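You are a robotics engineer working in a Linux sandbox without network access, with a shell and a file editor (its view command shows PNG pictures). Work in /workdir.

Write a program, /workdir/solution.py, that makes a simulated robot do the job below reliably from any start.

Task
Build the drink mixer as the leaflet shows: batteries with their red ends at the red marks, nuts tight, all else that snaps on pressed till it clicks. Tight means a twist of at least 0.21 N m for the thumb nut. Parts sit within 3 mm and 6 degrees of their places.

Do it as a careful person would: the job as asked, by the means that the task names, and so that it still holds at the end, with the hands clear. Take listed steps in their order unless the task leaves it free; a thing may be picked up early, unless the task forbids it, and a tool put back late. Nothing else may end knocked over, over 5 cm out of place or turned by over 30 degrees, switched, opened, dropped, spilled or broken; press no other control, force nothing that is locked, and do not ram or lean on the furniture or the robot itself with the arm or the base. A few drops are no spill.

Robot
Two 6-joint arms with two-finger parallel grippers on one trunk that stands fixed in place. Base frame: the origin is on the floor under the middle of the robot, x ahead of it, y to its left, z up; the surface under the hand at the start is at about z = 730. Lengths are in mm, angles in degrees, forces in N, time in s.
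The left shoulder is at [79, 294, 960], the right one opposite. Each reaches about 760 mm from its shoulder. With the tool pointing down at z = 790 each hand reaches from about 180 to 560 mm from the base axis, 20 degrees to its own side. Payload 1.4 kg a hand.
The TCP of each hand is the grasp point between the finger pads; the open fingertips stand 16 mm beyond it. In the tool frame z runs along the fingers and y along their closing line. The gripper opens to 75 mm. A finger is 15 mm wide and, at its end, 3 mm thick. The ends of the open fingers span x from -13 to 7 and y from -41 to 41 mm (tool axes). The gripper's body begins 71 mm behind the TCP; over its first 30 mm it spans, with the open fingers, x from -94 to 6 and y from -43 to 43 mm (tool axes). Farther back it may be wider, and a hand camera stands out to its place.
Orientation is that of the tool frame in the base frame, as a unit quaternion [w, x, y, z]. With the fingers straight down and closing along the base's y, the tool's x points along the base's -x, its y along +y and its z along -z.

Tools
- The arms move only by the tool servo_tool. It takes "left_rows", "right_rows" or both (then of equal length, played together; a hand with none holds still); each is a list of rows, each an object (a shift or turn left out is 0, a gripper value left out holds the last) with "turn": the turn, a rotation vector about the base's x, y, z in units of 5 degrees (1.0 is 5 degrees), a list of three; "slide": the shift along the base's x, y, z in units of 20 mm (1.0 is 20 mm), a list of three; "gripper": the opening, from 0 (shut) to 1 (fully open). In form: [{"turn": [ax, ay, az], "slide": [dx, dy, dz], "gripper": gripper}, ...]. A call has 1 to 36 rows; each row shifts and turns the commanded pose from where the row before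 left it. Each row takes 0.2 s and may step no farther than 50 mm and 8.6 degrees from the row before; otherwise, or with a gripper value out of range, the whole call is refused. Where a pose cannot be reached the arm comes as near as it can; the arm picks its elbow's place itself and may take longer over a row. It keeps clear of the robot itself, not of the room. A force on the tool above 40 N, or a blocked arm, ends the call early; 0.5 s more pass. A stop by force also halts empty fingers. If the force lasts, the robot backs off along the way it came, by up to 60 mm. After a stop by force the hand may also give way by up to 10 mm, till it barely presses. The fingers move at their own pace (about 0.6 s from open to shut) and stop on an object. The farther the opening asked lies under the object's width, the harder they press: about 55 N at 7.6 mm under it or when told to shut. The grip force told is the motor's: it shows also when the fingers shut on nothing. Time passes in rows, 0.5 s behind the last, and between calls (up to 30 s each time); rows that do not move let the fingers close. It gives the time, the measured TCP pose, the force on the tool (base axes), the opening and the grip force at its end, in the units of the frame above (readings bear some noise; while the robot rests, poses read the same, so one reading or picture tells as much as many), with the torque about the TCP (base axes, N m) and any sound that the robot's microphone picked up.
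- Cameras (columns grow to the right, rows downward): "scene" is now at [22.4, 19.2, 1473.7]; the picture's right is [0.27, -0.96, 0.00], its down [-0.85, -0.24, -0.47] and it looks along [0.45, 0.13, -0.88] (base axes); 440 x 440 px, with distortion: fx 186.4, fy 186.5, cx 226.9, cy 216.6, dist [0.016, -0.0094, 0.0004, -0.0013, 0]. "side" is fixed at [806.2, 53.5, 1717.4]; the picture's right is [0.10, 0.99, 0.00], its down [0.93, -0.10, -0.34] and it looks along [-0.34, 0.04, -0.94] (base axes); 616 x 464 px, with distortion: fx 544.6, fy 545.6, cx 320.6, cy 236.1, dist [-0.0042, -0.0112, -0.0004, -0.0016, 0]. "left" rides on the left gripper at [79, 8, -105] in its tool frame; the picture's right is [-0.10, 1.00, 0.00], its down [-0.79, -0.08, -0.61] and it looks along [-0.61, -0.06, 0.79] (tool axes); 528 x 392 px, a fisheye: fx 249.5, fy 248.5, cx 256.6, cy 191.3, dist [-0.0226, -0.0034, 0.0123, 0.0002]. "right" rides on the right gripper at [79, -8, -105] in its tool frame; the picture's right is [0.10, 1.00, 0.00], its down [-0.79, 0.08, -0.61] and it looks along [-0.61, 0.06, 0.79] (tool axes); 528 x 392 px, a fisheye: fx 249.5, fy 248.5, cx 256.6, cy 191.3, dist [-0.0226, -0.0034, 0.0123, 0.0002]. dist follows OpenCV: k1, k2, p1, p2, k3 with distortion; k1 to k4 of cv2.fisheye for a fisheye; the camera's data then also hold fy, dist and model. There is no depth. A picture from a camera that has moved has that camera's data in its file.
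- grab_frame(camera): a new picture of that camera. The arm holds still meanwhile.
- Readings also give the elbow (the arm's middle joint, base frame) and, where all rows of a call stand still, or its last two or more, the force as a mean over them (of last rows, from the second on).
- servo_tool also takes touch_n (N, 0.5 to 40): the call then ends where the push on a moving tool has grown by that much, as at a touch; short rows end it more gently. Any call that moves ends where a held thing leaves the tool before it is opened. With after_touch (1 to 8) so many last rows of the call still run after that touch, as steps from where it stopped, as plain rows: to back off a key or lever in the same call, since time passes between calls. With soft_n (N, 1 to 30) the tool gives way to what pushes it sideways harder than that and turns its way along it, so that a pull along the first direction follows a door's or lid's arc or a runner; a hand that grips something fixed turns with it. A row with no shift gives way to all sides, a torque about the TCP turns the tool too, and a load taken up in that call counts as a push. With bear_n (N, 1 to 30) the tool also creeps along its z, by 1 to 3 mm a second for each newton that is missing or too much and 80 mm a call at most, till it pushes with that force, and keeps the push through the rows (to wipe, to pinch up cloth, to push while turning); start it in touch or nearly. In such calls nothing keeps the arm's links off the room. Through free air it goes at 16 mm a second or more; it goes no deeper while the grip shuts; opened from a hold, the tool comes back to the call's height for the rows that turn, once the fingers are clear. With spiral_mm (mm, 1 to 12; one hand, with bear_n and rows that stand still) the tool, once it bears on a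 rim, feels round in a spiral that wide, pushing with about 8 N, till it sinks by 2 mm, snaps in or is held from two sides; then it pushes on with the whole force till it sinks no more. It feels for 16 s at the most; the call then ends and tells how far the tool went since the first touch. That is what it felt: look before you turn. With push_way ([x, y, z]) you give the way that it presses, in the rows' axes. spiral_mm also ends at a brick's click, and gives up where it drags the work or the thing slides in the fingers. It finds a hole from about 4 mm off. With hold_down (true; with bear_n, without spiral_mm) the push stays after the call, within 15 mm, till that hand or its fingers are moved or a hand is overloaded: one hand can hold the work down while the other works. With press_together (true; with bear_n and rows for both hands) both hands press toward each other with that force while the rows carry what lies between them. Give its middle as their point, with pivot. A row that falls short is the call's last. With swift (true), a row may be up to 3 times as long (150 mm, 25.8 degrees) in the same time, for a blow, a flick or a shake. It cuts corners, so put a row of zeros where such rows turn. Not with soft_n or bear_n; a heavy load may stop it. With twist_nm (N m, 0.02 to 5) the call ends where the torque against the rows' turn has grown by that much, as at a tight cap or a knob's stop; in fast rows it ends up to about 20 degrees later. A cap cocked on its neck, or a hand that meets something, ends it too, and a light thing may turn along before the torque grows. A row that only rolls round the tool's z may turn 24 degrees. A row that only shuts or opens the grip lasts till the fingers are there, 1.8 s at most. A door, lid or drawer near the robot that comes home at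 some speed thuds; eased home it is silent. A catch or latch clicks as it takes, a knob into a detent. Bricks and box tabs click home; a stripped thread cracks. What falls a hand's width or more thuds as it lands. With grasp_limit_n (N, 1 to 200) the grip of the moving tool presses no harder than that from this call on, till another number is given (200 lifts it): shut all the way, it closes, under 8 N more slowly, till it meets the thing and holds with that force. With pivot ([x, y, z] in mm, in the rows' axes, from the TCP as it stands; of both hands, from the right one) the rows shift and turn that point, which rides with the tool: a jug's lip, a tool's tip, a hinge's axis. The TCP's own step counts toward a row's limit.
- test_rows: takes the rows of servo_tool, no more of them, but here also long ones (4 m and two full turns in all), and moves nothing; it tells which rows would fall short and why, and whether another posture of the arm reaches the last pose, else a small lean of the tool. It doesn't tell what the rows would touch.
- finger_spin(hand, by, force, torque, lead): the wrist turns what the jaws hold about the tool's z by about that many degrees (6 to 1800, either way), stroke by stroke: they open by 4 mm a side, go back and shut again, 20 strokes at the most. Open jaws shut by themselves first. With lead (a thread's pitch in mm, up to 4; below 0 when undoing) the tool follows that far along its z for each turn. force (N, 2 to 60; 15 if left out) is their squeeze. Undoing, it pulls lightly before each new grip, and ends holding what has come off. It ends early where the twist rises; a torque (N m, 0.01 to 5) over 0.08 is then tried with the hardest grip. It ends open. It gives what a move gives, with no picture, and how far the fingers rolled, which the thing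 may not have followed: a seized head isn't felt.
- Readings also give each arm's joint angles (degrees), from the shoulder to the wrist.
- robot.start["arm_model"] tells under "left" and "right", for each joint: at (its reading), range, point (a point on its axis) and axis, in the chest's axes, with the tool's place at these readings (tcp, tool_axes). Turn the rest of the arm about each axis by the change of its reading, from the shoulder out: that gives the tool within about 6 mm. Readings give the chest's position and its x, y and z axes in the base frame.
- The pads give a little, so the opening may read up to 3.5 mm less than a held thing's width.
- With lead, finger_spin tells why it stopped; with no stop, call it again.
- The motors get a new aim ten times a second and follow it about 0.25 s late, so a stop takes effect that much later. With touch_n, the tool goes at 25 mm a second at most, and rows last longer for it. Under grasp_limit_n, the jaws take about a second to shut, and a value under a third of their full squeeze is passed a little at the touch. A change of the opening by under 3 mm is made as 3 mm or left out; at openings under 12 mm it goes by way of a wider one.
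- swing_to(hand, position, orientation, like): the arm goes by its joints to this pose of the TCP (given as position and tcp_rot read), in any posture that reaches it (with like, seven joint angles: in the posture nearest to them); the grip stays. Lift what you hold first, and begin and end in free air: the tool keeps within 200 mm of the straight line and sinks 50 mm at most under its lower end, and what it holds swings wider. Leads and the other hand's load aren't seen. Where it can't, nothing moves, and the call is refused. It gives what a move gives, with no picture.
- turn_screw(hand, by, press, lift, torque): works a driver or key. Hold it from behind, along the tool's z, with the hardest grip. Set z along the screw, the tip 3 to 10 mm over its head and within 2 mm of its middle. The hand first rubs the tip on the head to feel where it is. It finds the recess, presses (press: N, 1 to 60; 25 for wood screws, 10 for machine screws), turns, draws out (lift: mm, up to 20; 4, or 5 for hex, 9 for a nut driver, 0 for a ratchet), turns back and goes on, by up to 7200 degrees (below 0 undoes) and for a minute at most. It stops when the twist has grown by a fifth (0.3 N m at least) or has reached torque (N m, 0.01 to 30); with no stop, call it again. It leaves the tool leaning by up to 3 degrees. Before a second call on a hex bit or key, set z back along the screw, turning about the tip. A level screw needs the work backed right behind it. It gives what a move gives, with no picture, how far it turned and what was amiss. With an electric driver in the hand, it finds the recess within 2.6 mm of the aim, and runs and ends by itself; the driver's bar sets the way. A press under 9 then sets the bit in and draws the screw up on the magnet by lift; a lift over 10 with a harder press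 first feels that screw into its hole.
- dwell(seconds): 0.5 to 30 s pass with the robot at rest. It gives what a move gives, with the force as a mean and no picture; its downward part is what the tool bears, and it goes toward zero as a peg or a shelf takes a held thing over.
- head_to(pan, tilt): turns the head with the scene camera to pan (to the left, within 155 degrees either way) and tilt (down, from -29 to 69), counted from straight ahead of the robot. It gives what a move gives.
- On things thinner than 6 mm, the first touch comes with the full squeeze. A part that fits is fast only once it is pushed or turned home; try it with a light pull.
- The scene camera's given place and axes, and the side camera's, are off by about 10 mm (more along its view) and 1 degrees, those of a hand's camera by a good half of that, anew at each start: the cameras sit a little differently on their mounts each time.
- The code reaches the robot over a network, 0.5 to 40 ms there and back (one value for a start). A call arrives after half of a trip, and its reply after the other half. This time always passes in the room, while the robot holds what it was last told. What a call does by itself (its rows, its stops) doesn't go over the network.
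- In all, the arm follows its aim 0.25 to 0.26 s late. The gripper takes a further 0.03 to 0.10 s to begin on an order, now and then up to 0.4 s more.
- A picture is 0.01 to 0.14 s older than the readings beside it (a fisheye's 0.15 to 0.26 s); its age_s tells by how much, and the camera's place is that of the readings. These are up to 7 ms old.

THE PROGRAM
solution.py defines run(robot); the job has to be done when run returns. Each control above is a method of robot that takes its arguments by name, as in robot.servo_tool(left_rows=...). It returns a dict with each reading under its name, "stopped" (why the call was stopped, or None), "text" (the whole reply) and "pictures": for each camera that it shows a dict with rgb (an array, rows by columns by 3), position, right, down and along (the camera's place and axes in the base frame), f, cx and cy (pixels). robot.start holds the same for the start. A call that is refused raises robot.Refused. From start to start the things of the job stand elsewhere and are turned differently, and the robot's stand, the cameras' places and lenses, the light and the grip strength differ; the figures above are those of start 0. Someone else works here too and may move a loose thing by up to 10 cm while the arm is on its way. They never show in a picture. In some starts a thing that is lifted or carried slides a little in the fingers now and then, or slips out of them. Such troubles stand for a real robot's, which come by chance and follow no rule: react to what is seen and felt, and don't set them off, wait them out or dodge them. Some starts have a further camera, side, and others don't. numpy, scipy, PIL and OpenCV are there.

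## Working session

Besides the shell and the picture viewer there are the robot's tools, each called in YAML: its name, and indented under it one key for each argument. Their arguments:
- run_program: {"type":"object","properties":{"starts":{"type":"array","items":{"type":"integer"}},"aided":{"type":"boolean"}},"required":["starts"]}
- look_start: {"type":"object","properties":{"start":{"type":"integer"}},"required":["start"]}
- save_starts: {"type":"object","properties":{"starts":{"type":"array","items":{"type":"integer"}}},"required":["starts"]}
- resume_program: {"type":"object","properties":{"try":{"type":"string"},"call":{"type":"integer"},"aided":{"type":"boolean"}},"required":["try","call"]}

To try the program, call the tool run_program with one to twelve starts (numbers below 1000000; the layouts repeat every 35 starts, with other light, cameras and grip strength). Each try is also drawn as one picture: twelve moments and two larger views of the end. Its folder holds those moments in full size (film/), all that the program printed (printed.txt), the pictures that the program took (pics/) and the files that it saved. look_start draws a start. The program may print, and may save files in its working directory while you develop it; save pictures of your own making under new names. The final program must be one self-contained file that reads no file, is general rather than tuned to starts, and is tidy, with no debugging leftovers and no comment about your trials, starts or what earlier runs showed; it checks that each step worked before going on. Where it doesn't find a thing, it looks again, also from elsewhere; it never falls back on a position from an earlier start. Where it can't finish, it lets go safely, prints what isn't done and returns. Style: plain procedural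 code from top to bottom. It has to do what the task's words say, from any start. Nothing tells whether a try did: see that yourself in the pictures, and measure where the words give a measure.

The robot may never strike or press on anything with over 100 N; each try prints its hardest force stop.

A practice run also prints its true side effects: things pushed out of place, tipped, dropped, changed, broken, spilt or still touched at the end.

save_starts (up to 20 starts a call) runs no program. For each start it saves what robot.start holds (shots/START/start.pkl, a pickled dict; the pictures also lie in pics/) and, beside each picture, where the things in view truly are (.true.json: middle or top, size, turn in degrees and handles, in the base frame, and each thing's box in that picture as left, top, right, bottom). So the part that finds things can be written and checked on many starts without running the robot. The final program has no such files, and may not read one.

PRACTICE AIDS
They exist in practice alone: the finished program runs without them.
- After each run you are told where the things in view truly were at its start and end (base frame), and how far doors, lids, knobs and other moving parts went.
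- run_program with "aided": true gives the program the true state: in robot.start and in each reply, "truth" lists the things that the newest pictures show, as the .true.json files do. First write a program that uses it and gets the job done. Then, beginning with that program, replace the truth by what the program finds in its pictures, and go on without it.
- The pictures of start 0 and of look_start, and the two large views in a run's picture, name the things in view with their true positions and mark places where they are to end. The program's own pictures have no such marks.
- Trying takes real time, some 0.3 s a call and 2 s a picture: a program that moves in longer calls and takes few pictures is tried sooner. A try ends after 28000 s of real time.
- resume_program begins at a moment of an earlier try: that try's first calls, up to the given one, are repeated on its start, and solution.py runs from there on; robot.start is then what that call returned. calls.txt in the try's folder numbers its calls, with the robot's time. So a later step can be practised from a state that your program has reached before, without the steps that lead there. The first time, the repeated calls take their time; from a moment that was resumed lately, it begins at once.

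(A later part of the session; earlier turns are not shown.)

```bash
cd /workdir; cat src/80_planning* src/90_run*
```

```text
# ---------------------------------------------------------------- choosing what to do

COMFORT = 34
RAKE_POINTS = {"dish": (4, 12, 17), "bridge": (-4, 0), "battery": (0, 6), "cover": (0, 3), "ring": (-6, 0), "nut": (-5, 0), "knob": (-5,), "cap": (-9,)}
NUISANCE = {"whisk": 40, "beaker": 25, "sleeve": 1000, "tray": 1000, "peg": 1000}


def movable():
    return [thing for thing in loose() if thing["kind"] != "sleeve"]


def suspects(place, things):
    """Groups of the things near a place that may be what hinders the hand, the smallest first."""
    near = sorted(things, key=lambda thing: norm(thing["T"][:2, 3] - place[:2]))
    return [[]] + [[thing] for thing in near[:6]] + [near[:count] for count in (2, 4, 8) if count <= len(near)]


def free_seats(kind):
    return [seat for seat in LEAFLET[kind].seats if not any(norm(part["seat"][:2, 3] - seat[:2, 3]) < 9 for part in mounted(kind))]


def merit(kind, way, *eases):
    """A chain of moves is about as good as its tightest one; a hold that has failed counts less."""
    return min(eases) + 0.4 * np.mean(eases) - 7 * state.failed.count((kind, way))


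def best_ways(ways, count):
    """The easiest few ways of each hand."""
    return [way for hand in SIDE for way in sorted((way for way in ways if way[0] == hand), key=ways.get, reverse=True)[:count]]


def free_spots(thing, base, keep_free):
    """Poses on the bare table with room for this part, the roomy and near ones first; tall parts keep away from the base."""
    kind = thing["kind"]
    free = state.bare & (state.clutter <= TABLE) & ~keep_free
    for other in all_but(thing):
        free &= ~footprint(other, 0)
    distance = cv2.distanceTransform(free.astype(np.uint8), cv2.DIST_L2, 5) * CELL
    rest = pose([0, 0, 7], LYING) if kind == "battery" else pose()
    yaws = range(0, 360, 45) if kind == "battery" else range(0, 180, 45) if kind in OBLONG else [0]
    spots = [yawed(yaw, place) @ rest for place in lattice(range(230, 530, 35), range(-455, 456, 35), [TABLE]) for yaw in yaws]
    rooms = [distance[cells(apply(T, LOADS[kind]))].min() for T in spots]
    busy = apply(base, lattice((-86, -4, 104), [0], [0]))
    costs = [0.05 * norm(T[:3, 3] - thing["T"][:3, 3]) + 0.05 * norm(T[:2, 3] - [340, 0]) - min(space, 40)
             + 0.006 * MIDDLES[kind][2] * max(0, 210 - norm(busy - T[:3, 3]).min()) for T, space in zip(spots, rooms)]
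    return [spots[k] for k in np.argsort(costs) if rooms[k] > 14]


def plan_move(thing, picks, base, keep_free):
    """The best way to a spot from which the part can later go to its seat: merit, way, and the spot as it is put there."""
    kind, maps = thing["kind"], room(thing)
    later, at_seat = {}, room(the_base(), *movable(), thing, also=[{"kind": "base", "T": base}])
    for seat in free_seats(kind):
        for way, result in ways_to(kind, base @ seat, at_seat, seat=True).items():
            later[way] = max(result, later.get(way, result))
    best = (-99, None, None)
    for tried, T in enumerate(free_spots(thing, base, keep_free)):
        if best[0] > min(1.4 * best_ease(later), 1.4 * best_ease(picks) + 5, 45) - tried / 8:
            break
        puts = ways_to(kind, T, maps, best_ways(picks, 3))
        again = ways_to(kind, T, maps, best_ways(later, 4)) if puts else {}
        then = max((min(again[way][0], later[way][0]) for way in again), default=-20)
        for way, (ease_there, turn) in puts.items():
            score = merit(kind, way, min(picks[way][0], ease_there) + 5, then)
            if score > best[0]:
                best = (score, way, T @ yawed(turn))
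    return best


def plan_rake(thing, maps):
    """The best way to draw a part toward the robot with the fingertips: ease, hand, the tool's pose and the pull.
    Round parts are pressed behind their middle, lest they tip, and a battery is drawn lengthwise, lest it roll."""
    kind = thing["kind"]
    if kind not in RAKE_POINTS:
        return None
    middle = apply(thing["T"], MIDDLES[kind])
    hand = min(SIDE, key=lambda hand: reach(hand, middle))
    heading, top = bearing(hand, middle), apply(grounded(kind, thing["T"]), SKINS[kind])[:, 2].max()
    toward = -rot([0, 0, heading])[:, 0]
    points = [np.r_[(middle + toward * near)[:2], TABLE + 6 if kind in ("dish", "bridge") else top - 3] for near in RAKE_POINTS[kind]]
    ways = [unit(thing["T"][:3, 2] * [s, s, 0]) for s in (1, -1)] if kind == "battery" else [rot([0, 0, turn]) @ toward for turn in (0, 30, -30, 60, -60)]
    pulls = [way * length for length in (90, 60, 35) for way in ways]
    pulls = [pull for pull in pulls if all(maps[2][footprint(thing, 0, shifted(thing["T"], pull * share))].max() < TABLE + 9 for share in (0.35, 0.7, 1))]
    picks = [max(0, best_ease(ways_to(kind, shifted(thing["T"], pull), maps))) for pull in pulls]
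    gains = [min(pick, 30) + 0.1 * pull @ toward for pick, pull in zip(picks, pulls)]
    pulls = [pulls[k] for k in np.argsort(gains)[::-1] if gains[k] > 1]
    options = []
    for tilt, roll, turn in lattice((15, 35, 45, 52, 58, 63, 68), (0, 60, -60, 90, -90), (0, 12, -12)):
        for rank, point in enumerate(points):
            T = fingertips_at(point, pointing(heading + turn, tilt, roll))
            there = ease(hand, T, 0, maps, 30, True)
            pull = there >= 0 and next((pull for pull in pulls if min(ease(hand, shifted(T, pull * k), 0, maps, 30, True) for k in (0.5, 1)) >= 0), False)
            if pull is not False:
                options.append((there - 3 * rank + 0.1 * norm(pull) + 8 * (abs(roll) == 90 and kind != "bridge"), hand, T, pull))
    return max(options, key=lambda option: option[0], default=None)


def move_away(thing, base, keep_free, depth=0):
    """Puts a part where it is out of the way and handy; else draws it nearer, or first moves what hinders either."""
    kind, front = thing["kind"], shifted(thing["T"], [-100, 0, 0])
    groups = suspects(thing["T"][:3, 3] - [50, 0, 0], [other for other in movable() if other is not thing and depth < 2])
    for least in (14, None, 0):
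        for hindering in groups:
            maps = room(thing, *hindering)
            picks = {} if least is None else ways_to(kind, thing["T"], maps)
            drawing = least is None and plan_rake(thing, maps)
            if not drawing and not (picks and best_ease(picks) >= least):
                continue
            if hindering:
                return move_away(hindering[0], base, keep_free | footprint(thing, 70) | footprint(thing, 70, front), depth + 1)
            if drawing:
                trace("RAKE", kind, thing["T"][:2, 3], drawing[1], "tilt %d" % tilt_of(drawing[2] @ pose(R=DOWN)), drawing[3], "ease %d" % drawing[0])  #D
                return rake(drawing[1], thing, *drawing[2:])
            return relocate(thing, picks, *plan_move(thing, picks, base, keep_free)[1:])
    raise Trouble(f"the {kind} cannot be reached")


def relocate(thing, picks, way, T):
    if way is None:
        raise Trouble(f"no room to put the {thing['kind']} down")
    trace("MOVE", thing["kind"], thing["T"][:2, 3], "to", T[:2, 3], way, "tilt", HOLDS[thing["kind"]][way[1]]["tilt"], "ease %d" % picks[way][0])  #D
    state.failed.append((thing["kind"], way))
    pick(way[0], thing, way[1], picks[way][1])
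    set_down(way[0], T)
    state.failed.pop()
    thing["moves"] = thing.get("moves", 0) + 1


def strain(base):
    """How awkward it is to work on the base at this pose."""
    near, far = np.sort([[reach(hand, place) for place in apply(base, lattice((-86, -4, 104), [0], [0]))] for hand in SIDE], 0)
    return 0.5 * (near - 470).clip(0).sum() + 0.12 * (far - 540).clip(0).sum()


def best_ease(ways):
    return max(ways.values(), default=[-50])[0]


def cramp(base):
    """How much the things that stay where they are hinder the work low on the base at this pose."""
    maps = room(the_base(), *movable(), also=[{"kind": "base", "T": base}])
    return sum(3 * max(0, 26 - best_ease(ways_to(kind, base @ seat, maps, seat=True))) for kind in ("battery", "knob") for seat in LEAFLET[kind].seats[::3])


def sweep(goal):
    """The table that the base slides over on its way to this pose."""
    base = the_base()
    covered = footprint(base, 16, goal)
    for share in (0.2, 0.4, 0.6, 0.8):
        covered |= footprint(base, 8, between(base["T"], goal, share))
    return covered & ~footprint(base, 0)


def in_the_way(covered):
    return [thing for thing in state.things[1:] if covered[cells(apply(thing["T"], LOADS[thing["kind"]]))].any()]


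def drag_ways(goal, grips, maps):
    """Those of the grips that stay in reach and clear all the way to the goal."""
    for share in (1, 0.66, 0.33):
        there = ways_to("base", between(the_base()["T"], goal, share), maps, list(grips))
        grips = {way: min(grips[way], there[way]) for way in there}
    return grips


def plan_base():
    """Where the base is best worked on, if not where it stands."""
    base, maps = the_base(), room(the_base(), *movable())
    grips = ways_to("base", base["T"], room(*movable()))
    grips = {way: grips[way] for way in best_ways(grips, 8)}
    goals = [yawed(yaw_of(base["T"]) + turn, base["T"][:3, 3] + shift) for turn in (0, -12, 12, -24, 24)
             for shift in lattice(range(0, -261, -20), range(-120, 121, 20), [0])]
    costs = [strain(T) + 25 + 0.05 * norm(gap(base["T"], T)[0]) + 0.4 * norm(gap(base["T"], T)[1]) for T in goals]
    least, best = strain(base["T"]) + cramp(base["T"]), None
    for k in np.argsort(costs):
        if costs[k] >= least or not grips:
            break
        covered = sweep(goals[k])
        cost = costs[k] + sum(NUISANCE.get(thing["kind"], 15) for thing in in_the_way(covered))
        if cost < least and (covered & (state.clutter > TABLE + 40)).sum() < 40:
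            cost += 3 * max(0, 26 - best_ease(drag_ways(goals[k], grips, maps)))
            cost += cramp(goals[k]) if cost < least else 0
            if cost < least:
                least, best = cost, goals[k]
    trace("BASE", base["T"][:2, 3], "%.0f" % yaw_of(base["T"]), "strain %d" % strain(base["T"]), "cost %d" % least, best is not None and (best[:2, 3], int(yaw_of(best))))  #D
    return best


def place_base():
    """One move toward having the base where the hands reach all over it; what lies in its way is put aside first."""
    base = the_base()
    if "goal" not in base:
        base["goal"] = plan_base()
    if base["goal"] is None or norm(np.concatenate(gap(base["T"], base["goal"]))) < 20:
        return True
    covered, box = sweep(base["goal"]), apply(between(base["T"], base["goal"], 0.5), [-86, 0, 0])
    if in_the_way(covered):
        move_away(min(in_the_way(covered), key=lambda thing: thing["T"][0, 3]), base["goal"], covered)
        return False
    for least in (18, 0):
        for hindering in suspects(box - [60, 0, 0], movable()):
            ways = drag_ways(base["goal"], ways_to("base", base["T"], room(*hindering)), room(base, *hindering))
            if best_ease(ways) >= least:
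                if hindering:
                    move_away(hindering[0], base["goal"], covered | footprint(hindering[0], 70))
                else:
                    drag_base(*max(ways, key=lambda way: merit("base", way, ways[way][0])))
                return False
    return True


def clear_seats(kind):
    """Moves a loose part that keeps the hand from a seat. Tells whether there was one."""
    base = the_base()
    for seat in free_seats(kind):
        T = base["T"] @ seat
        now = best_ease(ways_to(kind, T, room(), seat=True))
        for hindering in suspects(T[:3, 3], [thing for thing in movable() if thing.get("moves", 0) < 2])[1:] if now < 24 else []:
            if best_ease(ways_to(kind, T, room(*hindering), seat=True)) > now + 5:
                move_away(max(hindering, key=lambda thing: MIDDLES[thing["kind"]][2]), base["T"], footprint(base, 70))
                return True
    return False


def fit_next(kind):
    """One move toward having all parts of this kind on the base. Tells whether they all are."""
    if not free_seats(kind):
        return True
    if not loose(kind):
        raise Trouble(f"no {kind} is to be seen")
    if clear_seats(kind):
        return False
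    base, nowhere, jobs, reachable = the_base()["T"], np.zeros(MAP_SIZE, bool), [], []
    for thing in loose(kind):
        maps = room(thing)
        picks = ways_to(kind, thing["T"], maps)
        reachable.append((best_ease(picks) - 10 * thing.get("moves", 0), thing))
        for seat in free_seats(kind):
            for way, (ease_there, turn) in ways_to(kind, base @ seat, maps, list(picks), True).items():
                jobs.append((merit(kind, way, picks[way][0], ease_there), thing, picks, way, seat, turn))
    score, thing, picks, way, seat, turn = max(jobs, key=lambda job: job[0], default=[-99] + [None] * 5)
    if thing is None or (best_ease(picks) < 14 and not thing.get("moves") and kind != "sleeve"):
        thing = thing or max(reachable, key=lambda pair: pair[0])[1]
        if thing.get("moves", 0) > 2:
            raise Trouble(f"the {kind} cannot be brought to its place")
        move_away(thing, base, nowhere)
        return False
    if score < COMFORT and thing.get("moves", 0) < 2:
        better, *move = plan_move(thing, picks, base, nowhere)
        if better > score + (16 if kind in ("sleeve", "whisk") else 4) + 6 * thing.get("moves", 0):
            relocate(thing, picks, *move)
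            return False
    trace("JOB", kind, thing["T"][:2, 3], seat[:2, 3], way, "tilt", HOLDS[kind][way[1]]["tilt"], picks[way][1], turn, "merit %d" % score)  #D
    state.failed.append((kind, way))
    pick(way[0], thing, way[1], picks[way][1])
    mount(way[0], thing, seat, turn)
    if "seat" in thing:
        state.failed.pop()
    return not free_seats(kind)


def fit_nuts():
    """One move toward having both nuts on and tight. Tells whether they are."""
    slack = [nut for nut in mounted("nut") if not nut.get("tight")]
    if slack:
        tighten(slack[0])
    else:
        fit_next("nut")
    return sum(bool(nut.get("tight")) for nut in mounted("nut")) == 2


def free_the_hands():
    """Puts down what is held, and takes the hand up."""
    hand, thing = state.hand, state.held
    if thing and (thing["kind"] == "base" or not is_holding(hand)):
        release(hand, 8)
    elif thing:
        back_out(hand)
        way = (hand, next(n for n, grip in enumerate(HOLDS[thing["kind"]]) if grip is thing["grip"]))
        _, way, T = plan_move(thing, {way: (30, 0)}, the_base()["T"], np.zeros(MAP_SIZE, bool))
        if way is None:
            raise Trouble(f"no room to put the {thing['kind']} down")
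        set_down(hand, T)
    for hand in SIDE:
        back_out(hand)


def persevere(step, *args):
    """Repeats a step till it is done; after any trouble the hands are freed and the table is looked over anew."""
    troubles, unsure = 0, not state.things
    for _ in range(40):
        try:
            if unsure:
                free_the_hands()
                take_stock(look_around())
                unsure = False
            checkpoint_now()  #D
            if step(*args):
                return True
        except (Trouble, state.robot.Refused) as trouble:
            print("Trouble:", trouble)
            trace_trouble(trouble)  #D
            troubles, unsure = troubles + 1, True
            if troubles > 9:
                break
    return False
def begin(robot):
    state.robot = robot
    note(robot.start)
    state.aim = dict(state.read)
    views, _ = survey()
    state.clutter = robot_heights()
    try:
        take_stock(views)
    except Trouble as trouble:
        print("Trouble:", trouble)


def build():
    steps = [("base", place_base)] + [(kind, fit_nuts) if kind == "nut" else (kind, fit_next, kind) for kind in LEAFLET]
    if state.things and mounted():  #D
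        steps = steps[1:]  #D
    while steps and persevere(*steps[0][1:]):
        steps.pop(0)
    try:
        free_the_hands()
        for hand in (state.hand or "left", OTHER[state.hand or "left"]):
            park(hand)
    except (Trouble, state.robot.Refused) as trouble:
        print("Trouble:", trouble)
    print("Not done: " + ", ".join(step[0] for step in steps) if steps else "The mixer is built.")


def run(robot):
    begin(robot)
    build()
```

```bash
cd /workdir; cat src/70_looking* src/75_handling*
```

```text
# ---------------------------------------------------------------- keeping track of the parts

AREA = ((160, 860), (-620, 620))
FIRM = ("sleeve", "bridge", "motor")


def the_base():
    return state.things[0]


def mounted(*kinds):
    return [thing for thing in state.things if "seat" in thing and (thing["kind"] in kinds or not kinds)]


def loose(*kinds):
    return [thing for thing in state.things if "seat" not in thing and thing["kind"] in (kinds or LEAFLET)]


def put_base(T):
    the_base()["T"] = T
    for part in mounted():
        part["T"] = T @ part["seat"]


def take_stock(views):
    """Finds the base and all parts that are not yet on it, and maps the rest of the room."""
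    fitted, known = mounted(), []
    add_depth(views, [])
    for kind, count in COUNTS.items():
        wanted = count - len(mounted(kind))
        found = search(kind, views, AREA, known, wanted, [thing["T"] for thing in loose(kind)]) if wanted else []
        trace("found", kind, *["%.2f@%d,%d,%d" % (t["score"], *t["T"][:3, 3]) for t in found[:wanted + 1]])  #D
        found = [thing for thing in found[:wanted] if thing["score"] > 0.28]
        if kind == "base":
            if not found:
                raise Trouble("the base is not to be seen")
            for part in fitted:
                part["T"] = found[0]["T"] @ part["seat"]
            found += fitted + loose("peg")
        known += found
        add_depth(views, found)
    state.things = known
    state.clutter, state.bare = map_clutter(views)


def look_around():
    """New pictures of the whole table, from above all that has been built."""
    views, maps = [], room()
    for hand in SIDE:
        work_with(hand)
        jaws(hand, 75)
        for place in SURVEY:
            try:
                travel(hand, raised(mirrored(hand, *place), 35), maps)
            except Trouble:
                continue
            views.append(dict(picture(hand), clear=state.clear[hand]))
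    return views


def look(hand):
    """A close picture; what the hand holds hides part of it."""
    view = picture(hand)
    if state.held:
        state.held["T"] = view["tool"] @ inv(state.held["G"])
        view["hands"].append((SHAPES[state.held["kind"]], state.held["T"]))
    return view


def moved(piece, by):
    if "planes" in piece:
        return hull(piece["corners"] + by)
    return dict(piece, low=piece["low"] + by[2], high=piece["high"] + by[2], at=piece["at"] + by * [1, 1, 0])


def refit_base(view, radius=10):
    """Fits the base, with the parts that sit on it without play, to a close picture."""
    T, firm = the_base()["T"], mounted(*FIRM)
    shape = SHAPES["base"] + [moved(piece, part["seat"][:3, 3]) for part in firm for piece in SHAPES[part["kind"]]]
    others = shapes_near(all_but(the_base(), state.held, *firm), T[:3, 3])
    starts = [T] + ([slide_onto(shape, yawed(yaw_of(T), [*T[:2, 3], TABLE]), [view], radius, others)] if radius else [])
    T, match = max((fit(shape, start, [view], [3, 3, 1.5, 0.6, 0.6, 2], others) for start in starts), key=lambda result: result[1])
    trace("  base", *gap(the_base()["T"], T), "m %.2f" % match)  #D
    if match < 0.27:
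        raise Trouble("the base is not where it was")
    put_base(T)


def refit(thing, views):
    """Fits a loose part to close pictures, unless something hides most of it; the first picture also has to show that it is there."""
    kind, T = thing["kind"], thing["T"]
    if kind == "base":
        return refit_base(views[-1])
    others, view = shapes_near(all_but(thing), T[:3, 3]), views[-1]
    if len(shown_edges(SHAPES[kind], T, view, others)[0]) < 0.55 * len(shown_edges(SHAPES[kind], T, view, [])[0]):
        return
    if len(views) == 1:
        T = slide_onto(SHAPES[kind], T, views, 7, others)
    T, match = fit(SHAPES[kind], T, views, leeway(kind), others, pose(apply(T, MIDDLES[kind])))
    trace("  fit", kind, *gap(thing["T"], T), "m %.2f c %.2f" % (match, paint_match(kind, T, [view], others)))  #D
    if match < 0.14 or (len(views) == 1 and match < 0.3 and paint_match(kind, T, views, others) < 0.15):
        raise Trouble(f"the {kind} is not where it was")
    thing["T"] = T


def is_holding(hand):
    width = state.held["grip"]["width"]
    return max(width - 3.5, 0.6) < state.width[hand] < width + 3.5


def check_hold(hand, lifted=True):
    """Takes a picture and corrects where the part sits in the fingers: they push it level as they shut, and later it may slide down."""
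    thing = state.held
    if not is_holding(hand):
        raise Trouble(f"the {thing['kind']} is not in the fingers")
    view = look(hand)
    closing = view["tool"][:3, 1]
    frame = yawed(np.degrees(np.arctan2(-closing[0], closing[1])), apply(view["tool"], thing["grip"]["pinch"]))
    spread = [0.3, 0.7, 1.5, 0.7, 3, 0.7] if lifted else [1, 1, 0.3, 0.7, 1, 1]
    others = shapes_near(all_but(thing), frame[:3, 3])
    fits = [fit(SHAPES[thing["kind"]], raised(thing["T"], -drop), [dict(view, hands=view["hands"][:2])], spread, others, frame)
            for drop in ((0, 4, 8, 12) if lifted else (0,))]
    T, match = max(fits, key=lambda result: result[1] + 0.08 * (result is fits[0]))
    trace("  in hand", *gap(inv(frame) @ thing["T"], inv(frame) @ T), "m", *["%.2f" % f[1] for f in fits])  #D
    if match > 0.15:
        thing["T"], thing["G"] = T, inv(T) @ view["tool"]
    return view


def sits_at(thing, seat, view):
    """Whether a picture shows the part in its seat; its pose is set to what is seen."""
    refit_base(view)
    kind, T = thing["kind"], the_base()["T"] @ seat
    others = shapes_near(all_but(thing), T[:3, 3])
    frame = pose(apply(T, MIDDLES[kind]))
    fits = [fit(SHAPES[kind], start, [view], [2, 2, 0.7, 1, 1, 2], others, frame) for start in (T, slide_onto(SHAPES[kind], T, [view], 8, others))]
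    thing["T"], match = max(fits, key=lambda result: result[1] + 0.08 * (result is fits[0]))
    shift, turn = gap(inv(the_base()["T"]) @ T, inv(the_base()["T"]) @ thing["T"])
    trace("  SITS", kind, shift, turn, "m", *["%.2f" % f[1] for f in fits], "c %.2f" % paint_match(kind, thing["T"], [view], others))  #D
    return match > 0.15 and norm(shift) < 3.5
# ---------------------------------------------------------------- handling the parts

PECKS = [(0, 0), (-2.3, 0), (2.3, 0), (-1.2, 2), (-1.2, -2), (1.2, 2), (1.2, -2), (0, 0), (-4.5, 0), (4.5, 0),
         (-3.5, 2), (-3.5, -2), (3.5, 2), (3.5, -2)]
LENGTHWISE_PECKS = [(0, 0), (-1.7, 0), (1.7, 0), (-3.4, 0), (3.4, 0), (0, 0), (-5, 0), (5, 0)]
WHISK_NECK = 9.5
NUT_SEAT, NUT_PITCH, NUT_TORQUE = 159, 1.25, 0.42


def grasp(hand, thing, n, turn):
    """Brings the fingers round a thing, looking on the way, and shuts them."""
    kind, grip = thing["kind"], HOLDS[thing["kind"]][n]
    thing["T"] = thing["T"] @ yawed(turn)
    work_with(hand)
    jaws(hand, grip["width"] + ROOM_TO_OPEN)
    travel(hand, raised(thing["T"] @ grip["G"], PICK_LIFT.get(kind, 45)))
    views = [look(hand)]
    refit(thing, views)
    settle(hand, raised(thing["T"] @ grip["G"], PICK_LIFT.get(kind, 45) - 3), 2.5)
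    for up, within in ((20, 1.5), (0, 0.8)):
        follow(hand, [raised(thing["T"] @ grip["G"], up + 2)], 12)
        settle(hand, raised(thing["T"] @ grip["G"], up), within)
        views.append(look(hand))
        refit(thing, views)
    settle(hand, thing["T"] @ grip["G"], 1.2)
    jaws(hand, 0)
    off = inv(tool(hand)) @ thing["T"] @ grip["G"]
    thing.update(grip=grip, G=grip["G"] @ inv(pose(off[:3, 3] * [1, 0, 1], rot(rotvec(off) * [0, 1, 0]))))
    state.held = thing
    trace("  shut", kind, off[:3, 3], rotvec(off), "w", state.width[hand])  #D
    if not is_holding(hand):
        release(hand, ROOM_TO_OPEN)
        raise Trouble(f"the fingers missed the {kind}")


def pick(hand, thing, n, turn):
    grasp(hand, thing, n, turn)
    if thing["kind"] == "sleeve" and abs(thing["T"][2, 3] - TABLE - 8) < 4:
        state.things.append({"kind": "peg", "T": pose([*thing["T"][:2, 3], TABLE])})
    check_hold(hand, lifted=False)
    back_out(hand)
    check_hold(hand)


def release(hand, spare):
    relax(hand)
    thing, state.held = state.held, None
    thing["T"] = tool(hand) @ inv(thing["G"])
    jaws(hand, max(thing["grip"]["width"], state.width[hand]) + spare)


def set_down(hand, T):
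    """Sets the held part down on the table at this pose."""
    thing = state.held
    travel(hand, raised(T @ thing["G"], 35))
    check_hold(hand)
    follow(hand, [raised(T @ thing["G"], 9)], 10)
    settle(hand, raised(T @ thing["G"], 6), 1.2)
    lower(hand, raised(T @ thing["G"], -4), most=5)
    release(hand, ROOM_TO_OPEN)
    thing["T"] = shifted(T, (thing["T"][:3, 3] - T[:3, 3]) * [1, 1, 0])
    back_out(hand)
    refit(thing, [look(hand)])


def rake(hand, thing, T, pull):
    """Sets the shut fingertips on a part, or into it, at this pose, and draws it along."""
    offset = T[:3, 3] - thing["T"][:3, 3]
    work_with(hand)
    jaws(hand, 0)
    travel(hand, raised(T, 30))
    refit(thing, [look(hand)])
    T = pose([*(thing["T"][:3, 3] + offset)[:2], T[2, 3]], T[:3, :3])
    settle(hand, raised(T, 10), 1.5)
    lower(hand, T)
    if thing["kind"] != "dish":
        press(hand, 4, apply(tool(hand), [0, 0, 16]))
    start = tool(hand)
    servo(hand, rows_along(pose(), [pose(pull)], 6) + [{}])
    thing["T"] = shifted(thing["T"], gap(start, tool(hand))[0] * [1, 1, 0])
    trace("  raked", *gap(start, tool(hand)), state.reply[hand + "_wrist_force"])  #D
    back_out(hand)
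    refit(thing, [look(hand)])


def drag_base(hand, n):
    """Takes the base by its battery box and slides it to its goal."""
    base = the_base()
    grasp(hand, base, n, 0)
    goal = base["goal"] @ base["G"]
    goal[2, 3] = tool(hand)[2, 3]
    steer(hand, [goal], 8)
    for _ in range(3):
        shift, turn = gap(tool(hand), goal)
        servo(hand, rows_along(pose(), [pose(shift.clip(-15, 15) * [1, 1, 0], rot(turn.clip(-5, 5) * [0, 0, 1]))], 8) + [{}])
    release(hand, ROOM_TO_OPEN)
    back_out(hand)
    refit_base(look(hand))


def over(seat, up, aside=(0, 0, 0)):
    """The tool's pose that has the held part so far above its seat."""
    return shifted(the_base()["T"] @ seat @ state.held["G"], UP * up + aside)


def touch(hand, seat, entry, offset):
    """Lets the part down on its guide, off the middle along and across the fingers. Gives the height above the seat that it comes to."""
    closing = tool(hand)[:3, 1] * [1, 1, 0]
    aside = offset[0] * np.cross(closing, UP) + offset[1] * closing
    relax(hand)
    steer(hand, [over(seat, entry + 7, (tool(hand)[:3, 3] - over(seat, 0)[:3, 3]) * [1, 1, 0])])
    settle(hand, over(seat, entry + 5, aside), 1.0)
    height = entry - 7 + lower(hand, over(seat, entry - 7, aside))
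    trace("  touch", offset, "%.1f" % (height - entry), part_at(hand, seat))  #D
    if not is_holding(hand):
        raise Trouble(f"the {state.held['kind']} was knocked out of the fingers")
    return height


def enter(hand, seat, entry):
    """Tries spot after spot till the part sinks past its guide's rim; a shallow guide's rim is felt first."""
    rim = entry if entry > 6 else touch(hand, seat, entry, (6, 0))
    pecks = LENGTHWISE_PECKS if state.held["kind"] == "battery" else PECKS
    return any(touch(hand, seat, entry, offset) < rim - (4.5 if entry > 6 else 2.2) for offset in pecks)


def sink(hand, seat, height):
    """Lowers the part along its guide. Gives how far above this height it stays."""
    return lower(hand, over(seat, height, (tool(hand)[:3, 3] - over(seat, 0)[:3, 3]) * [1, 1, 0]))


def press_home(hand, at, snaps):
    """Presses down through this point, harder and harder, till a snap is heard."""
    point = apply(inv(tool(hand)), at)
    for newtons in (9, 13, 17, 21, 25, 29):
        if state.snaps > snaps or not press(hand, newtons, apply(tool(hand), point)):
            break
        trace("  press", newtons, tool(hand)[:3, 3], state.reply[hand + "_wrist_force"])  #D
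    relax(hand)
    return state.snaps > snaps


def fingertips_at(point, R):
    """The tool's pose, with these axes, at which the shut fingers' lowest part is at this point."""
    tips = np.vstack([TIP, TIP * [1, -1, 1]]) @ R.T
    return pose(point - tips[tips[:, 2] < tips[:, 2].min() + 1].mean(0), R)


def push_home(hand, thing, snaps):
    """Presses a part that lies in its seat home with the shut fingertips."""
    top = np.r_[apply(thing["T"], MIDDLES[thing["kind"]])[:2], apply(thing["T"], SKINS[thing["kind"]])[:, 2].max()]
    T = fingertips_at(top, tool(hand)[:3, :3])
    jaws(hand, 0)
    settle(hand, raised(T, 7), 1.0)
    lower(hand, raised(T, -4))
    press_home(hand, top, snaps)
    follow(hand, [raised(T, 25)], 8)


def insert(hand, seat):
    """Takes the held part from above its seat all the way in. Tells whether it got there; it may still have to snap."""
    kind, snaps = state.held["kind"], state.snaps
    how = LEAFLET[kind]
    travel(hand, over(seat, how.entry + HOVER))
    refit_base(check_hold(hand))
    follow(hand, [over(seat, how.entry + 10)], 10)
    settle(hand, over(seat, how.entry + 8), 1.2)
    refit_base(check_hold(hand), 0)
    if not enter(hand, seat, how.entry):
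        return False
    if kind == "whisk" and (sink(hand, seat, WHISK_NECK + 5) > 3 or not enter(hand, seat, WHISK_NECK)):
        return False
    height = sink(hand, seat, -5) - 5
    trace("  down %.1f" % height, part_at(hand, seat))  #D
    middle = apply(tool(hand) @ inv(state.held["G"]), MIDDLES[kind])
    if how.snaps:
        return height < 11 and (press_home(hand, middle, snaps) or height < 6)
    if height > 3.5:
        press(hand, 9, middle)
        trace("  pushed", part_at(hand, seat))  #D
        relax(hand)
        height = sink(hand, seat, -5) - 5
    return height < 4.5


def mount(hand, thing, seat, turn):
    """Seats the held part, lets go and looks whether it sits."""
    how, snaps = LEAFLET[thing["kind"]], state.snaps
    if not any(insert(hand, seat @ yawed(turn)) for _ in range(2)):
        raise Trouble(f"the {thing['kind']} does not go in")
    release(hand, how.spare)
    follow(hand, [raised(tool(hand), 30)], 8)
    sits = sits_at(thing, seat, look(hand))
    if how.snaps and state.snaps == snaps:
        push_home(hand, thing, snaps)
        sits = sits_at(thing, seat, look(hand)) and state.snaps > snaps
    if sits:
        thing.update(seat=seat, T=the_base()["T"] @ seat)


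def widest_stroke(nut):
    """The hand, the hold and the first and last angle of the longest clockwise stroke on a nut."""
    maps, strokes = room(nut), []
    for hand in SIDE:
        for grip in HOLDS["nut"]:
            poses = [nut["T"] @ yawed(turn) @ grip["G"] for turn in ANY_TURN]
            free = [min(joint_slack(hand, joints(hand, raised(T, up))) for up in (-8, 0)) > 7 and ease(hand, T, 37, maps, 20, True) >= 0 for T in poses]
            span = -15
            for k, clear in enumerate(free * 2):
                span = min(span + 15, 180) if clear else -15
                strokes.append((span - grip["tilt"] + 20 * (hand == state.hand), span, hand, grip, 15 * k))
    _, span, hand, grip, first = max(strokes, key=lambda stroke: stroke[0])
    if span < 30:
        raise Trouble("no room to turn the nut")
    return hand, grip, first, first - span


def twist(hand, T, degrees, **options):
    """Commands a further clockwise turn about this pose's axis."""
    steps = np.linspace(0, degrees, math.ceil(degrees / 5) + 1)[1:]
    path = [as_read(hand, T @ yawed(-step) @ inv(T) @ tool(hand)) for step in steps]
    return servo(hand, rows_along(state.read[hand], path, 20), **options)


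def pull_tight(hand, T, room_left):
    """Turns on by small steps, as far as there is room, till the nut bears the torque."""
    torques = [0]
    for _ in range(int(min(room_left, 45) / 3)):
        if not twist(hand, T, 3) or not servo(hand, [{}, {}]):
            break
        torques.append(state.reply[hand + "_torque"][2])
        if min(torques[-2:]) > NUT_TORQUE - 0.05 and np.mean(torques[-2:]) > NUT_TORQUE:
            trace("  tight", np.array(torques) * 100)  #D
            return True
    trace("  not tight", np.array(torques) * 100)  #D
    return False


def tighten(nut):
    """Screws a nut down stroke by stroke till it is tight."""
    hand, grip, first, last = widest_stroke(nut)
    trace("TIGHTEN", hand, grip["tilt"], first, last)  #D
    work_with(hand)
    jaws(hand, 37)
    travel(hand, raised(nut["T"] @ yawed(first) @ grip["G"], 20))
    for stroke in range(int(4000 / (first - last))):
        if stroke % 4 == 0:
            refit_base(look(hand))
        T = nut["T"]
        settle(hand, T @ yawed(first) @ grip["G"], 1.0)
        jaws(hand, 0)
        if abs(state.width[hand] - grip["width"]) > 3:
            jaws(hand, 37)
            del nut["seat"]
            raise Trouble("the nut is off its post")
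        start = tool(hand)
        free = servo(hand, [row([0, 0, -3])]) and twist(hand, T, first - last, twist_nm=0.2)
        turned = (yaw_of(start @ inv(tool(hand))) + 30) % 360 - 30
        trace("  stroke", stroke, "%.0f" % turned, (inv(T) @ tool(hand) @ inv(grip["G"]))[:3, 3], nut["seat"][2, 3], state.reply[hand + "_torque"])  #D
        nut["tight"] = not free and pull_tight(hand, T, first - last - turned + 5)
        relax(hand)
        jaws(hand, 37)
        nut["seat"] = raised(nut["seat"], max(-NUT_PITCH * turned / 360, NUT_SEAT - nut["seat"][2, 3]))
        put_base(the_base()["T"])
        if nut["tight"]:
            return
        now = first - (yaw_of(start @ inv(tool(hand))) + 30) % 360 + 30
        follow(hand, [nut["T"] @ yawed(turn) @ grip["G"] for turn in [*np.arange(now, first, 7), first]], 25)
    raise Trouble("the nut does not get tight")
```

```bash
cd /workdir; cat src/40_fit* src/42_find*
```

```text
# ---------------------------------------------------------------- fitting shapes to pictures

def shown_edges(shape, T, view, others):
    """The shape's edge points, with their directions, that lie open to this picture."""
    eye = view["T"][:3, 3]
    own_eye = apply(inv(T), eye)
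    found = edges(shape, own_eye)
    found = found[~hides(shape, found[:, :3], own_eye, -0.25)]
    points, ways = apply(T, found[:, :3]), found[:, 3:] @ T[:3, :3].T
    keep = sample(view["field"], project(view, points)) > 0.99
    for other, place in others:
        if keep.any():
            keep[keep] = ~hides(other, apply(inv(place), points[keep]), apply(inv(place), eye), 1.0)
    return points[keep], ways[keep]


def edge_pixels(view, points, ways):
    """Each edge point's pixel, the edge's direction and normal there, and the pixel's move per mm along each axis."""
    at = project(view, points)
    slopes = (project(view, points[:, None] + 0.1 * np.eye(3)) - at[:, None]) / 0.1
    along = unit(np.einsum("nk,nkj->nj", ways, slopes))
    return at, along, along[:, ::-1] * [1, -1], slopes


def contrast(change):
    """How strong a change of colour is; a mere change of brightness, as at a shadow, counts less."""
    return norm(change - 0.4 * change.mean(-1, keepdims=True))


def slide_onto(shape, T, views, radius, others=()):
    """The level shift, within the radius, at which the shape's edges meet the most contrast."""
    steps = np.arange(-radius, radius + 0.1, 1.0)
    shifts = np.stack(np.meshgrid(steps, steps, [0], indexing="ij"), -1).reshape(-1, 3)
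    merit = np.zeros(len(shifts))
    for view in views:
        points, ways = shown_edges(shape, T, view, [*others, *view["hands"]])
        if len(points):
            every = len(points) // 80 + 1
            at, _, across, slopes = edge_pixels(view, points[::every], ways[::every])
            pixels, across = at[:, None] + shifts @ slopes, across[:, None] * 0.8
            strength = contrast(sample(view["colour"], pixels + across) - sample(view["colour"], pixels - across))
            merit += (strength / (strength + 0.12)).sum(0)
    return shifted(T, shifts[merit.argmax()])


def seek_edges(view, points, ways, span):
    """How many pixels off each edge point the picture has its edge, how clear that is, and the pixels per mm of shift."""
    at, along, across, slopes = edge_pixels(view, points, ways)
    steps = np.arange(-span - 1, span + 1.1, 0.5)
    pixels = at[:, None] + steps[:, None] * across[:, None]
    profile = sum(sample(view["colour"], pixels + aside * along[:, None]) for aside in (-1, 0, 1)) / 3
    change = contrast(profile[:, 2:] - profile[:, :-2])
    before, middle, after = change[:, :-2], change[:, 1:-1], change[:, 2:]
    merit = ((middle >= before) & (middle > after)) * np.minimum(middle, 0.1 + 0.3 * middle) * np.exp(-(steps[2:-2] / span) ** 2)
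    best = np.arange(len(at)), merit.argmax(1)
    offset = steps[2:-2][best[1]] + 0.25 * (after - before)[best] / np.maximum((2 * middle - before - after)[best], 1e-6)
    strength = np.maximum(middle[best] * (merit[best] > 0) - 0.015, 0)
    return offset.clip(-span, span), strength / (strength + 0.04), np.einsum("nj,nkj->nk", across, slopes)


def fit(shape, T, views, spread, others=(), frame=None, spans=(4, 3, 2, 1.5, 1.5)):
    """Moves a shape, within a spread given in the frame's axes, onto the pictures' edges.
    Gives its pose and how well its edges are borne out, from 0 to 1."""
    frame = T if frame is None else frame
    moved, placed, match = np.zeros(6), T, 0.0
    for span in spans:
        rows = []
        for view in views:
            points, ways = shown_edges(shape, placed, view, [*others, *view["hands"]])
            if len(points):
                offset, clarity, slopes = seek_edges(view, points, ways, span)
                slopes = slopes @ frame[:3, :3]
                rows.append(np.c_[slopes, np.radians(np.cross(apply(inv(frame), points), slopes)), offset, clarity])
        if sum(map(len, rows)) < 8:
            return T, 0.0
        rows = np.vstack(rows)
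        J, offset, clarity, step = rows[:, :6], rows[:, 6], rows[:, 7], np.zeros(6)
        for scale in (span, span / 2, span / 3, span / 4):
            weight = clarity / (1 + ((offset - J @ step) / scale) ** 2)
            step = np.linalg.solve((J.T * weight) @ J + np.diag(np.power(spread, -2.0)), J.T @ (weight * offset) - moved / np.square(spread))
        moved = moved + step
        placed = frame @ step_pose(moved) @ inv(frame) @ T
        match = np.mean(clarity * np.exp(-((offset - J @ step) / 0.8) ** 2))
    return placed, match
# ---------------------------------------------------------------- finding the parts
# A paint is a range of log(red / green), log(blue / green) and log(green), all zero for the table.

PAINTS = {"red": ((0.5, -0.4, -4), (4, 0.7, 2)), "teal": ((-4, 0.03, -2), (-0.25, 0.62, 2)), "blue": ((-4, 0.6, -2.5), (0, 4, 2)),
          "brass": ((-0.05, -4, -2), (0.5, -0.33, 2)), "dark": ((-0.35, -0.1, -4), (0.3, 0.7, -0.95)),
          "pale": ((-0.25, 0.1, -0.55), (0.06, 0.55, 2)), "grey": ((-0.3, 0.14, -1.3), (0.08, 0.65, 2))}
OBLONG = ("base", "tray", "cover", "bridge")
LYING = rot([0, 90, 0])
RESTS = {kind: [pose()] for kind in SHAPES}
RESTS["battery"] = [pose([0, 0, 7.3], LYING)]
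RESTS["sleeve"] = [pose([0, 0, 8]), pose([-57, 0, 9], LYING)]
RESTS["whisk"] = [pose(), pose([-56, 0, 10.5], rot([0, 87.6, 0]))]
COUNTS = {"base": 1, "tray": 1, "cover": 1, "bridge": 1, "beaker": 1, "sleeve": 2, "cap": 1, "motor": 1, "dish": 1, "whisk": 1,
          "battery": 4, "nut": 2, "knob": 1, "ring": 2}


def lattice(xs, ys, zs):
    return np.array([(x, y, z) for x in xs for y in ys for z in zs], float)


def outline(x, y, z):
    return np.vstack([lattice(np.linspace(-x, x, 5), (-y, y), [z]), lattice((-x, x), np.linspace(-y, y, 5), [z])])


def spot(paint, z, inner, outer):
    return [(paint, 1, np.vstack([circle(inner, z, 8), circle(inner * 0.6, z, 4)])), (paint, -1, circle(outer, z, 12))]


# Points of each part that show a paint, and points beside it that do not, each group with its weight.
PROBES = {
    "base": [("pale", 0.6, lattice((-40, 20, 80, 122), (-64, -25, 25, 64), [24])), ("dark", 0.6, outline(28, 57, 36) - [86, 0, 0]),
             ("teal", 0.6, outline(28, 57, 42) - [86, 0, 0]), ("pale", -0.6, outline(142, 84, 24)), ("dark", -0.6, outline(42, 71, 36) - [86, 0, 0])],
    "battery": [("teal", 0.65, lattice([0], [0], (-17, -10, -3, 4))), ("red", 0.6, lattice([0], [0], (15, 18))),
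                ("teal", -0.6, lattice([0], (-12, 12), (-15, 0))), ("red", -0.6, lattice([0], (-12, 12), [16]))],
    "knob": spot("red", 12, 6, 17),
    "cover": [("teal", 1, outline(27, 56, 6)), ("teal", -1, outline(38, 67, 6))],
    "tray": [("grey", 1, outline(56, 24, 4)), ("grey", -1, outline(70, 38, 4))],
    "dish": spot("grey", 6, 24, 37),
    "beaker": spot("dark", 90, 18, 36),
    "sleeve": [("dark", 1, lattice([0], [0], range(15, 112, 16))), ("dark", -1, np.vstack([circle(20, z, 6) for z in (70, 105)]))],
    "bridge": [("pale", 1, outline(63, 17, 12)), ("pale", -0.8, outline(74, 28, 12)), ("pale", -0.3, circle(5, 12, 3))],
    "ring": spot("blue", 6, 8, 17),
    "nut": spot("brass", 12, 10, 20),
    "whisk": [("grey", 0.8, circle(7, 105, 6)), ("grey", -1, circle(25, 105, 8)), ("grey", 0.4, circle(4, 5, 3)), ("grey", -0.4, circle(21, 5, 8))],
    "motor": spot("grey", 40, 15, 27),
    "cap": spot("red", 30, 19, 32),
}
PROBES_LYING = {
    "sleeve": [("dark", 1, lattice([0], [0], range(8, 112, 16))), ("dark", -1, np.r_[lattice([0], (-18, 18), (20, 57, 94)), [[0, 0, -12], [0, 0, 125]]])],
    "whisk": [("grey", 0.6, lattice([0], (-6, 6), (95, 105))), ("grey", 0.3, lattice([0], [0], (4, 25, 45, 65))),
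              ("grey", -1, np.r_[lattice([0], (-11, 11), (25, 65)), lattice([0], (-23, 23), [100]), [[0, 0, 122]]])],
}


def probes(kind, T):
    """The paints, weights and points by which a part at this pose is known."""
    if abs(T[2, 2]) > 0.7:
        return [(paint, weight, apply(T, points)) for paint, weight, points in PROBES[kind]]
    across = unit(np.cross(UP, T[:3, 2]))
    T = pose(T[:3, 3], np.c_[np.cross(across, T[:3, 2]), across, T[:3, 2]])
    return [(paint, weight, apply(T, points)) for paint, weight, points in PROBES_LYING.get(kind, PROBES[kind])]


def tones(view):
    red, green, blue = np.moveaxis(np.log(cv2.GaussianBlur(view["colour"], (0, 0), 0.6) + 0.03), -1, 0)
    return np.dstack([red - green, blue - green, green])


def is_wood(view):
    redness, blueness, brightness = np.moveaxis(tones(view), -1, 0)
    return (redness > -0.09) & (redness < 0.08) & (blueness > -0.2) & (blueness < 0.11) & (brightness > -1.1)


def painted(view, paint):
    """How well each pixel matches a paint, and whether it shows the room at all."""
    if paint not in view:
        low, high = np.array(PAINTS[paint], np.float32)
        inside = np.minimum(tones(view) - low, high - tones(view)) / np.float32([0.15, 0.1, 0.4])
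        shown = view["field"] * view["clear"]
        view[paint] = (255 * np.dstack([np.clip(inside.min(2) + 0.5, 0, 1) * shown, shown])).astype(np.uint8)
    return view[paint]


def add_depth(views, things):
    """Enters in each picture how far off, pixel by pixel, these things hide what lies behind them."""
    for view in views:
        depth = np.full(view["field"].shape, np.inf, np.float32)
        for thing in things:
            points = apply(thing["T"], SKINS[thing["kind"]])
            pixels = np.round(project(view, points)).astype(int).clip(0, np.array(depth.shape[::-1]) - 1)
            np.minimum.at(depth, (pixels[:, 1], pixels[:, 0]), norm(points - view["T"][:3, 3]).astype(np.float32))
        view["depth"] = np.minimum(view.get("depth", np.inf), cv2.erode(depth, np.ones((3, 3))))


def laid_out(view, image, x, y, z):
    """An image of this picture laid onto a level grid, and how far each point of the grid is from the camera."""
    eye = view["T"][:3, 3]
    away = np.sqrt(((x - eye[0]) ** 2 + (z - eye[2]) ** 2).astype(np.float32)[:, None] + ((y - eye[1]) ** 2).astype(np.float32))
    return cv2.remap(image, plane_pixels(view, x, y, z), None, cv2.INTER_NEAREST if image.ndim == 2 else cv2.INTER_LINEAR), away


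def paint_layer(paint, views, x, y, z):
    """The share of the pictures that show this paint, at each point of a level grid."""
    total = np.zeros((len(x), len(y), 2), np.float32)
    for view in views:
        depth, away = laid_out(view, view["depth"], x, y, z)
        total += laid_out(view, painted(view, paint), x, y, z)[0] * (away < depth + 6)[..., None]
    return total[..., 0] / (total[..., 1] + 30 + 8 * len(views))


def likely_places(kind, rest, views, area, count):
    """The poses in this area at which a part's probes meet their paints best."""
    x, y = (low - 150 + 2.0 * np.arange(4 * int((high - low + 300) / 8)) for low, high in area)
    yaws = [0] if kind not in OBLONG and tilt_of(rest) < 1 else range(0, 360, 4 if kind == "base" else 6)
    best, best_yaw, layers = np.full((len(x) - 150, len(y) - 150), -9, np.float32), np.zeros((len(x) - 150, len(y) - 150)), {}
    for yaw in yaws:
        score = np.zeros_like(best)
        for paint, weight, points in probes(kind, yawed(yaw) @ rest):
            for i, j, level in np.round(points / [2, 2, 6]).astype(int).clip([-75, -75, 0], 74):
                if (paint, level) not in layers:
                    layers[paint, level] = paint_layer(paint, views, x, y, TABLE + 6 * level)
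                score += np.float32(weight / len(points)) * layers[paint, level][75 + i:i - 75, 75 + j:j - 75]
        best_yaw[score > best] = yaw
        best = np.maximum(best, score)
    best = cv2.GaussianBlur(best, (0, 0), 0.7)
    i, j = np.nonzero((best == ndimage.maximum_filter(best, 15)) & (best > 0.12))
    return [yawed(best_yaw[i[k], j[k]], [x[75 + i[k]], y[75 + j[k]], TABLE]) @ rest for k in np.argsort(-best[i, j])[:count]]


def open_to(view, points, others):
    eye = view["T"][:3, 3]
    free = np.ones(len(points), bool)
    for shape, place in others:
        free &= ~hides(shape, apply(inv(place), points), apply(inv(place), eye), 0)
    return free


def paint_match(kind, T, views, others):
    score = 0
    for paint, weight, points in probes(kind, T):
        total = sum(open_to(view, points, [*others, *view["hands"]]) @ sample(painted(view, paint), project(view, points)).astype(float)
                    for view in views)
        score += weight * total[0] / (total[1] + 100)
    return score


def nearest_views(views, T, others, count):
    middle = T[None, :3, 3] + 10 * UP
    seeing = [view for view in views if sample(view["field"] * view["clear"], project(view, middle))[0] > 0.99 and open_to(view, middle, others)[0]]
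    return sorted(seeing, key=lambda view: norm(view["T"][:3, 3] - middle[0]))[:count]


def shapes_near(things, place, radius=260):
    return [(SHAPES[thing["kind"]], thing["T"]) for thing in things if norm(thing["T"][:2, 3] - place[:2]) < radius]


def leeway(kind):
    """How far, in mm and degrees, a part that stands about may be from a first guess."""
    return [3, 3, 1.2, 1, 1, 6] if kind == "battery" else [3, 3, 1, 0.3, 0.3, 4]


def search(kind, views, area, known, wanted, hints):
    """Candidates for a kind of part, best first, each with a score from 0 to 1."""
    found = []
    for rest in RESTS[kind]:
        for T in [*hints, *likely_places(kind, rest, views, area, wanted + 7)]:
            if any(overlaps(kind, raised(T, -4), other) for other in known if other["kind"] == "tray"):
                T = pose([*T[:2, 3], TABLE + rest[2, 3] + 4], T[:3, :3])
            middle = apply(T, MIDDLES[kind])
            others = shapes_near(known, middle)
            seeing = nearest_views(views, pose(middle), others, 8)
            others += [(SHAPES[part["kind"]], T @ part["seat"]) for part in mounted() if kind == "base"]
            if seeing and not any(overlaps(kind, T, other) for other in known):
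                T = slide_onto(SHAPES[kind], T, seeing[:4], 4, others)
                T, match = fit(SHAPES[kind], T, seeing, leeway(kind), others, pose(apply(T, MIDDLES[kind])))
                colour = paint_match(kind, T, seeing, others)
                found.append({"kind": kind, "T": T, "score": match * min(max(colour, 0) / 0.7, 1)})
        found.sort(key=lambda thing: -thing["score"])
        found = [thing for n, thing in enumerate(found) if not any(overlaps(kind, thing["T"], other) for other in found[:n])]
        if sum(thing["score"] > 0.45 for thing in found) >= wanted:
            break
    return found


def overlaps(kind, T, other):
    """Whether a part at this pose would stand inside another."""
    middle = apply(inv(other["T"]) @ T, MIDDLES[kind])
    solid = [dict(piece, bore=0) for piece in SHAPES[other["kind"]]]
    return hides(solid, middle[None], middle + 0.5, 4)[0]
```

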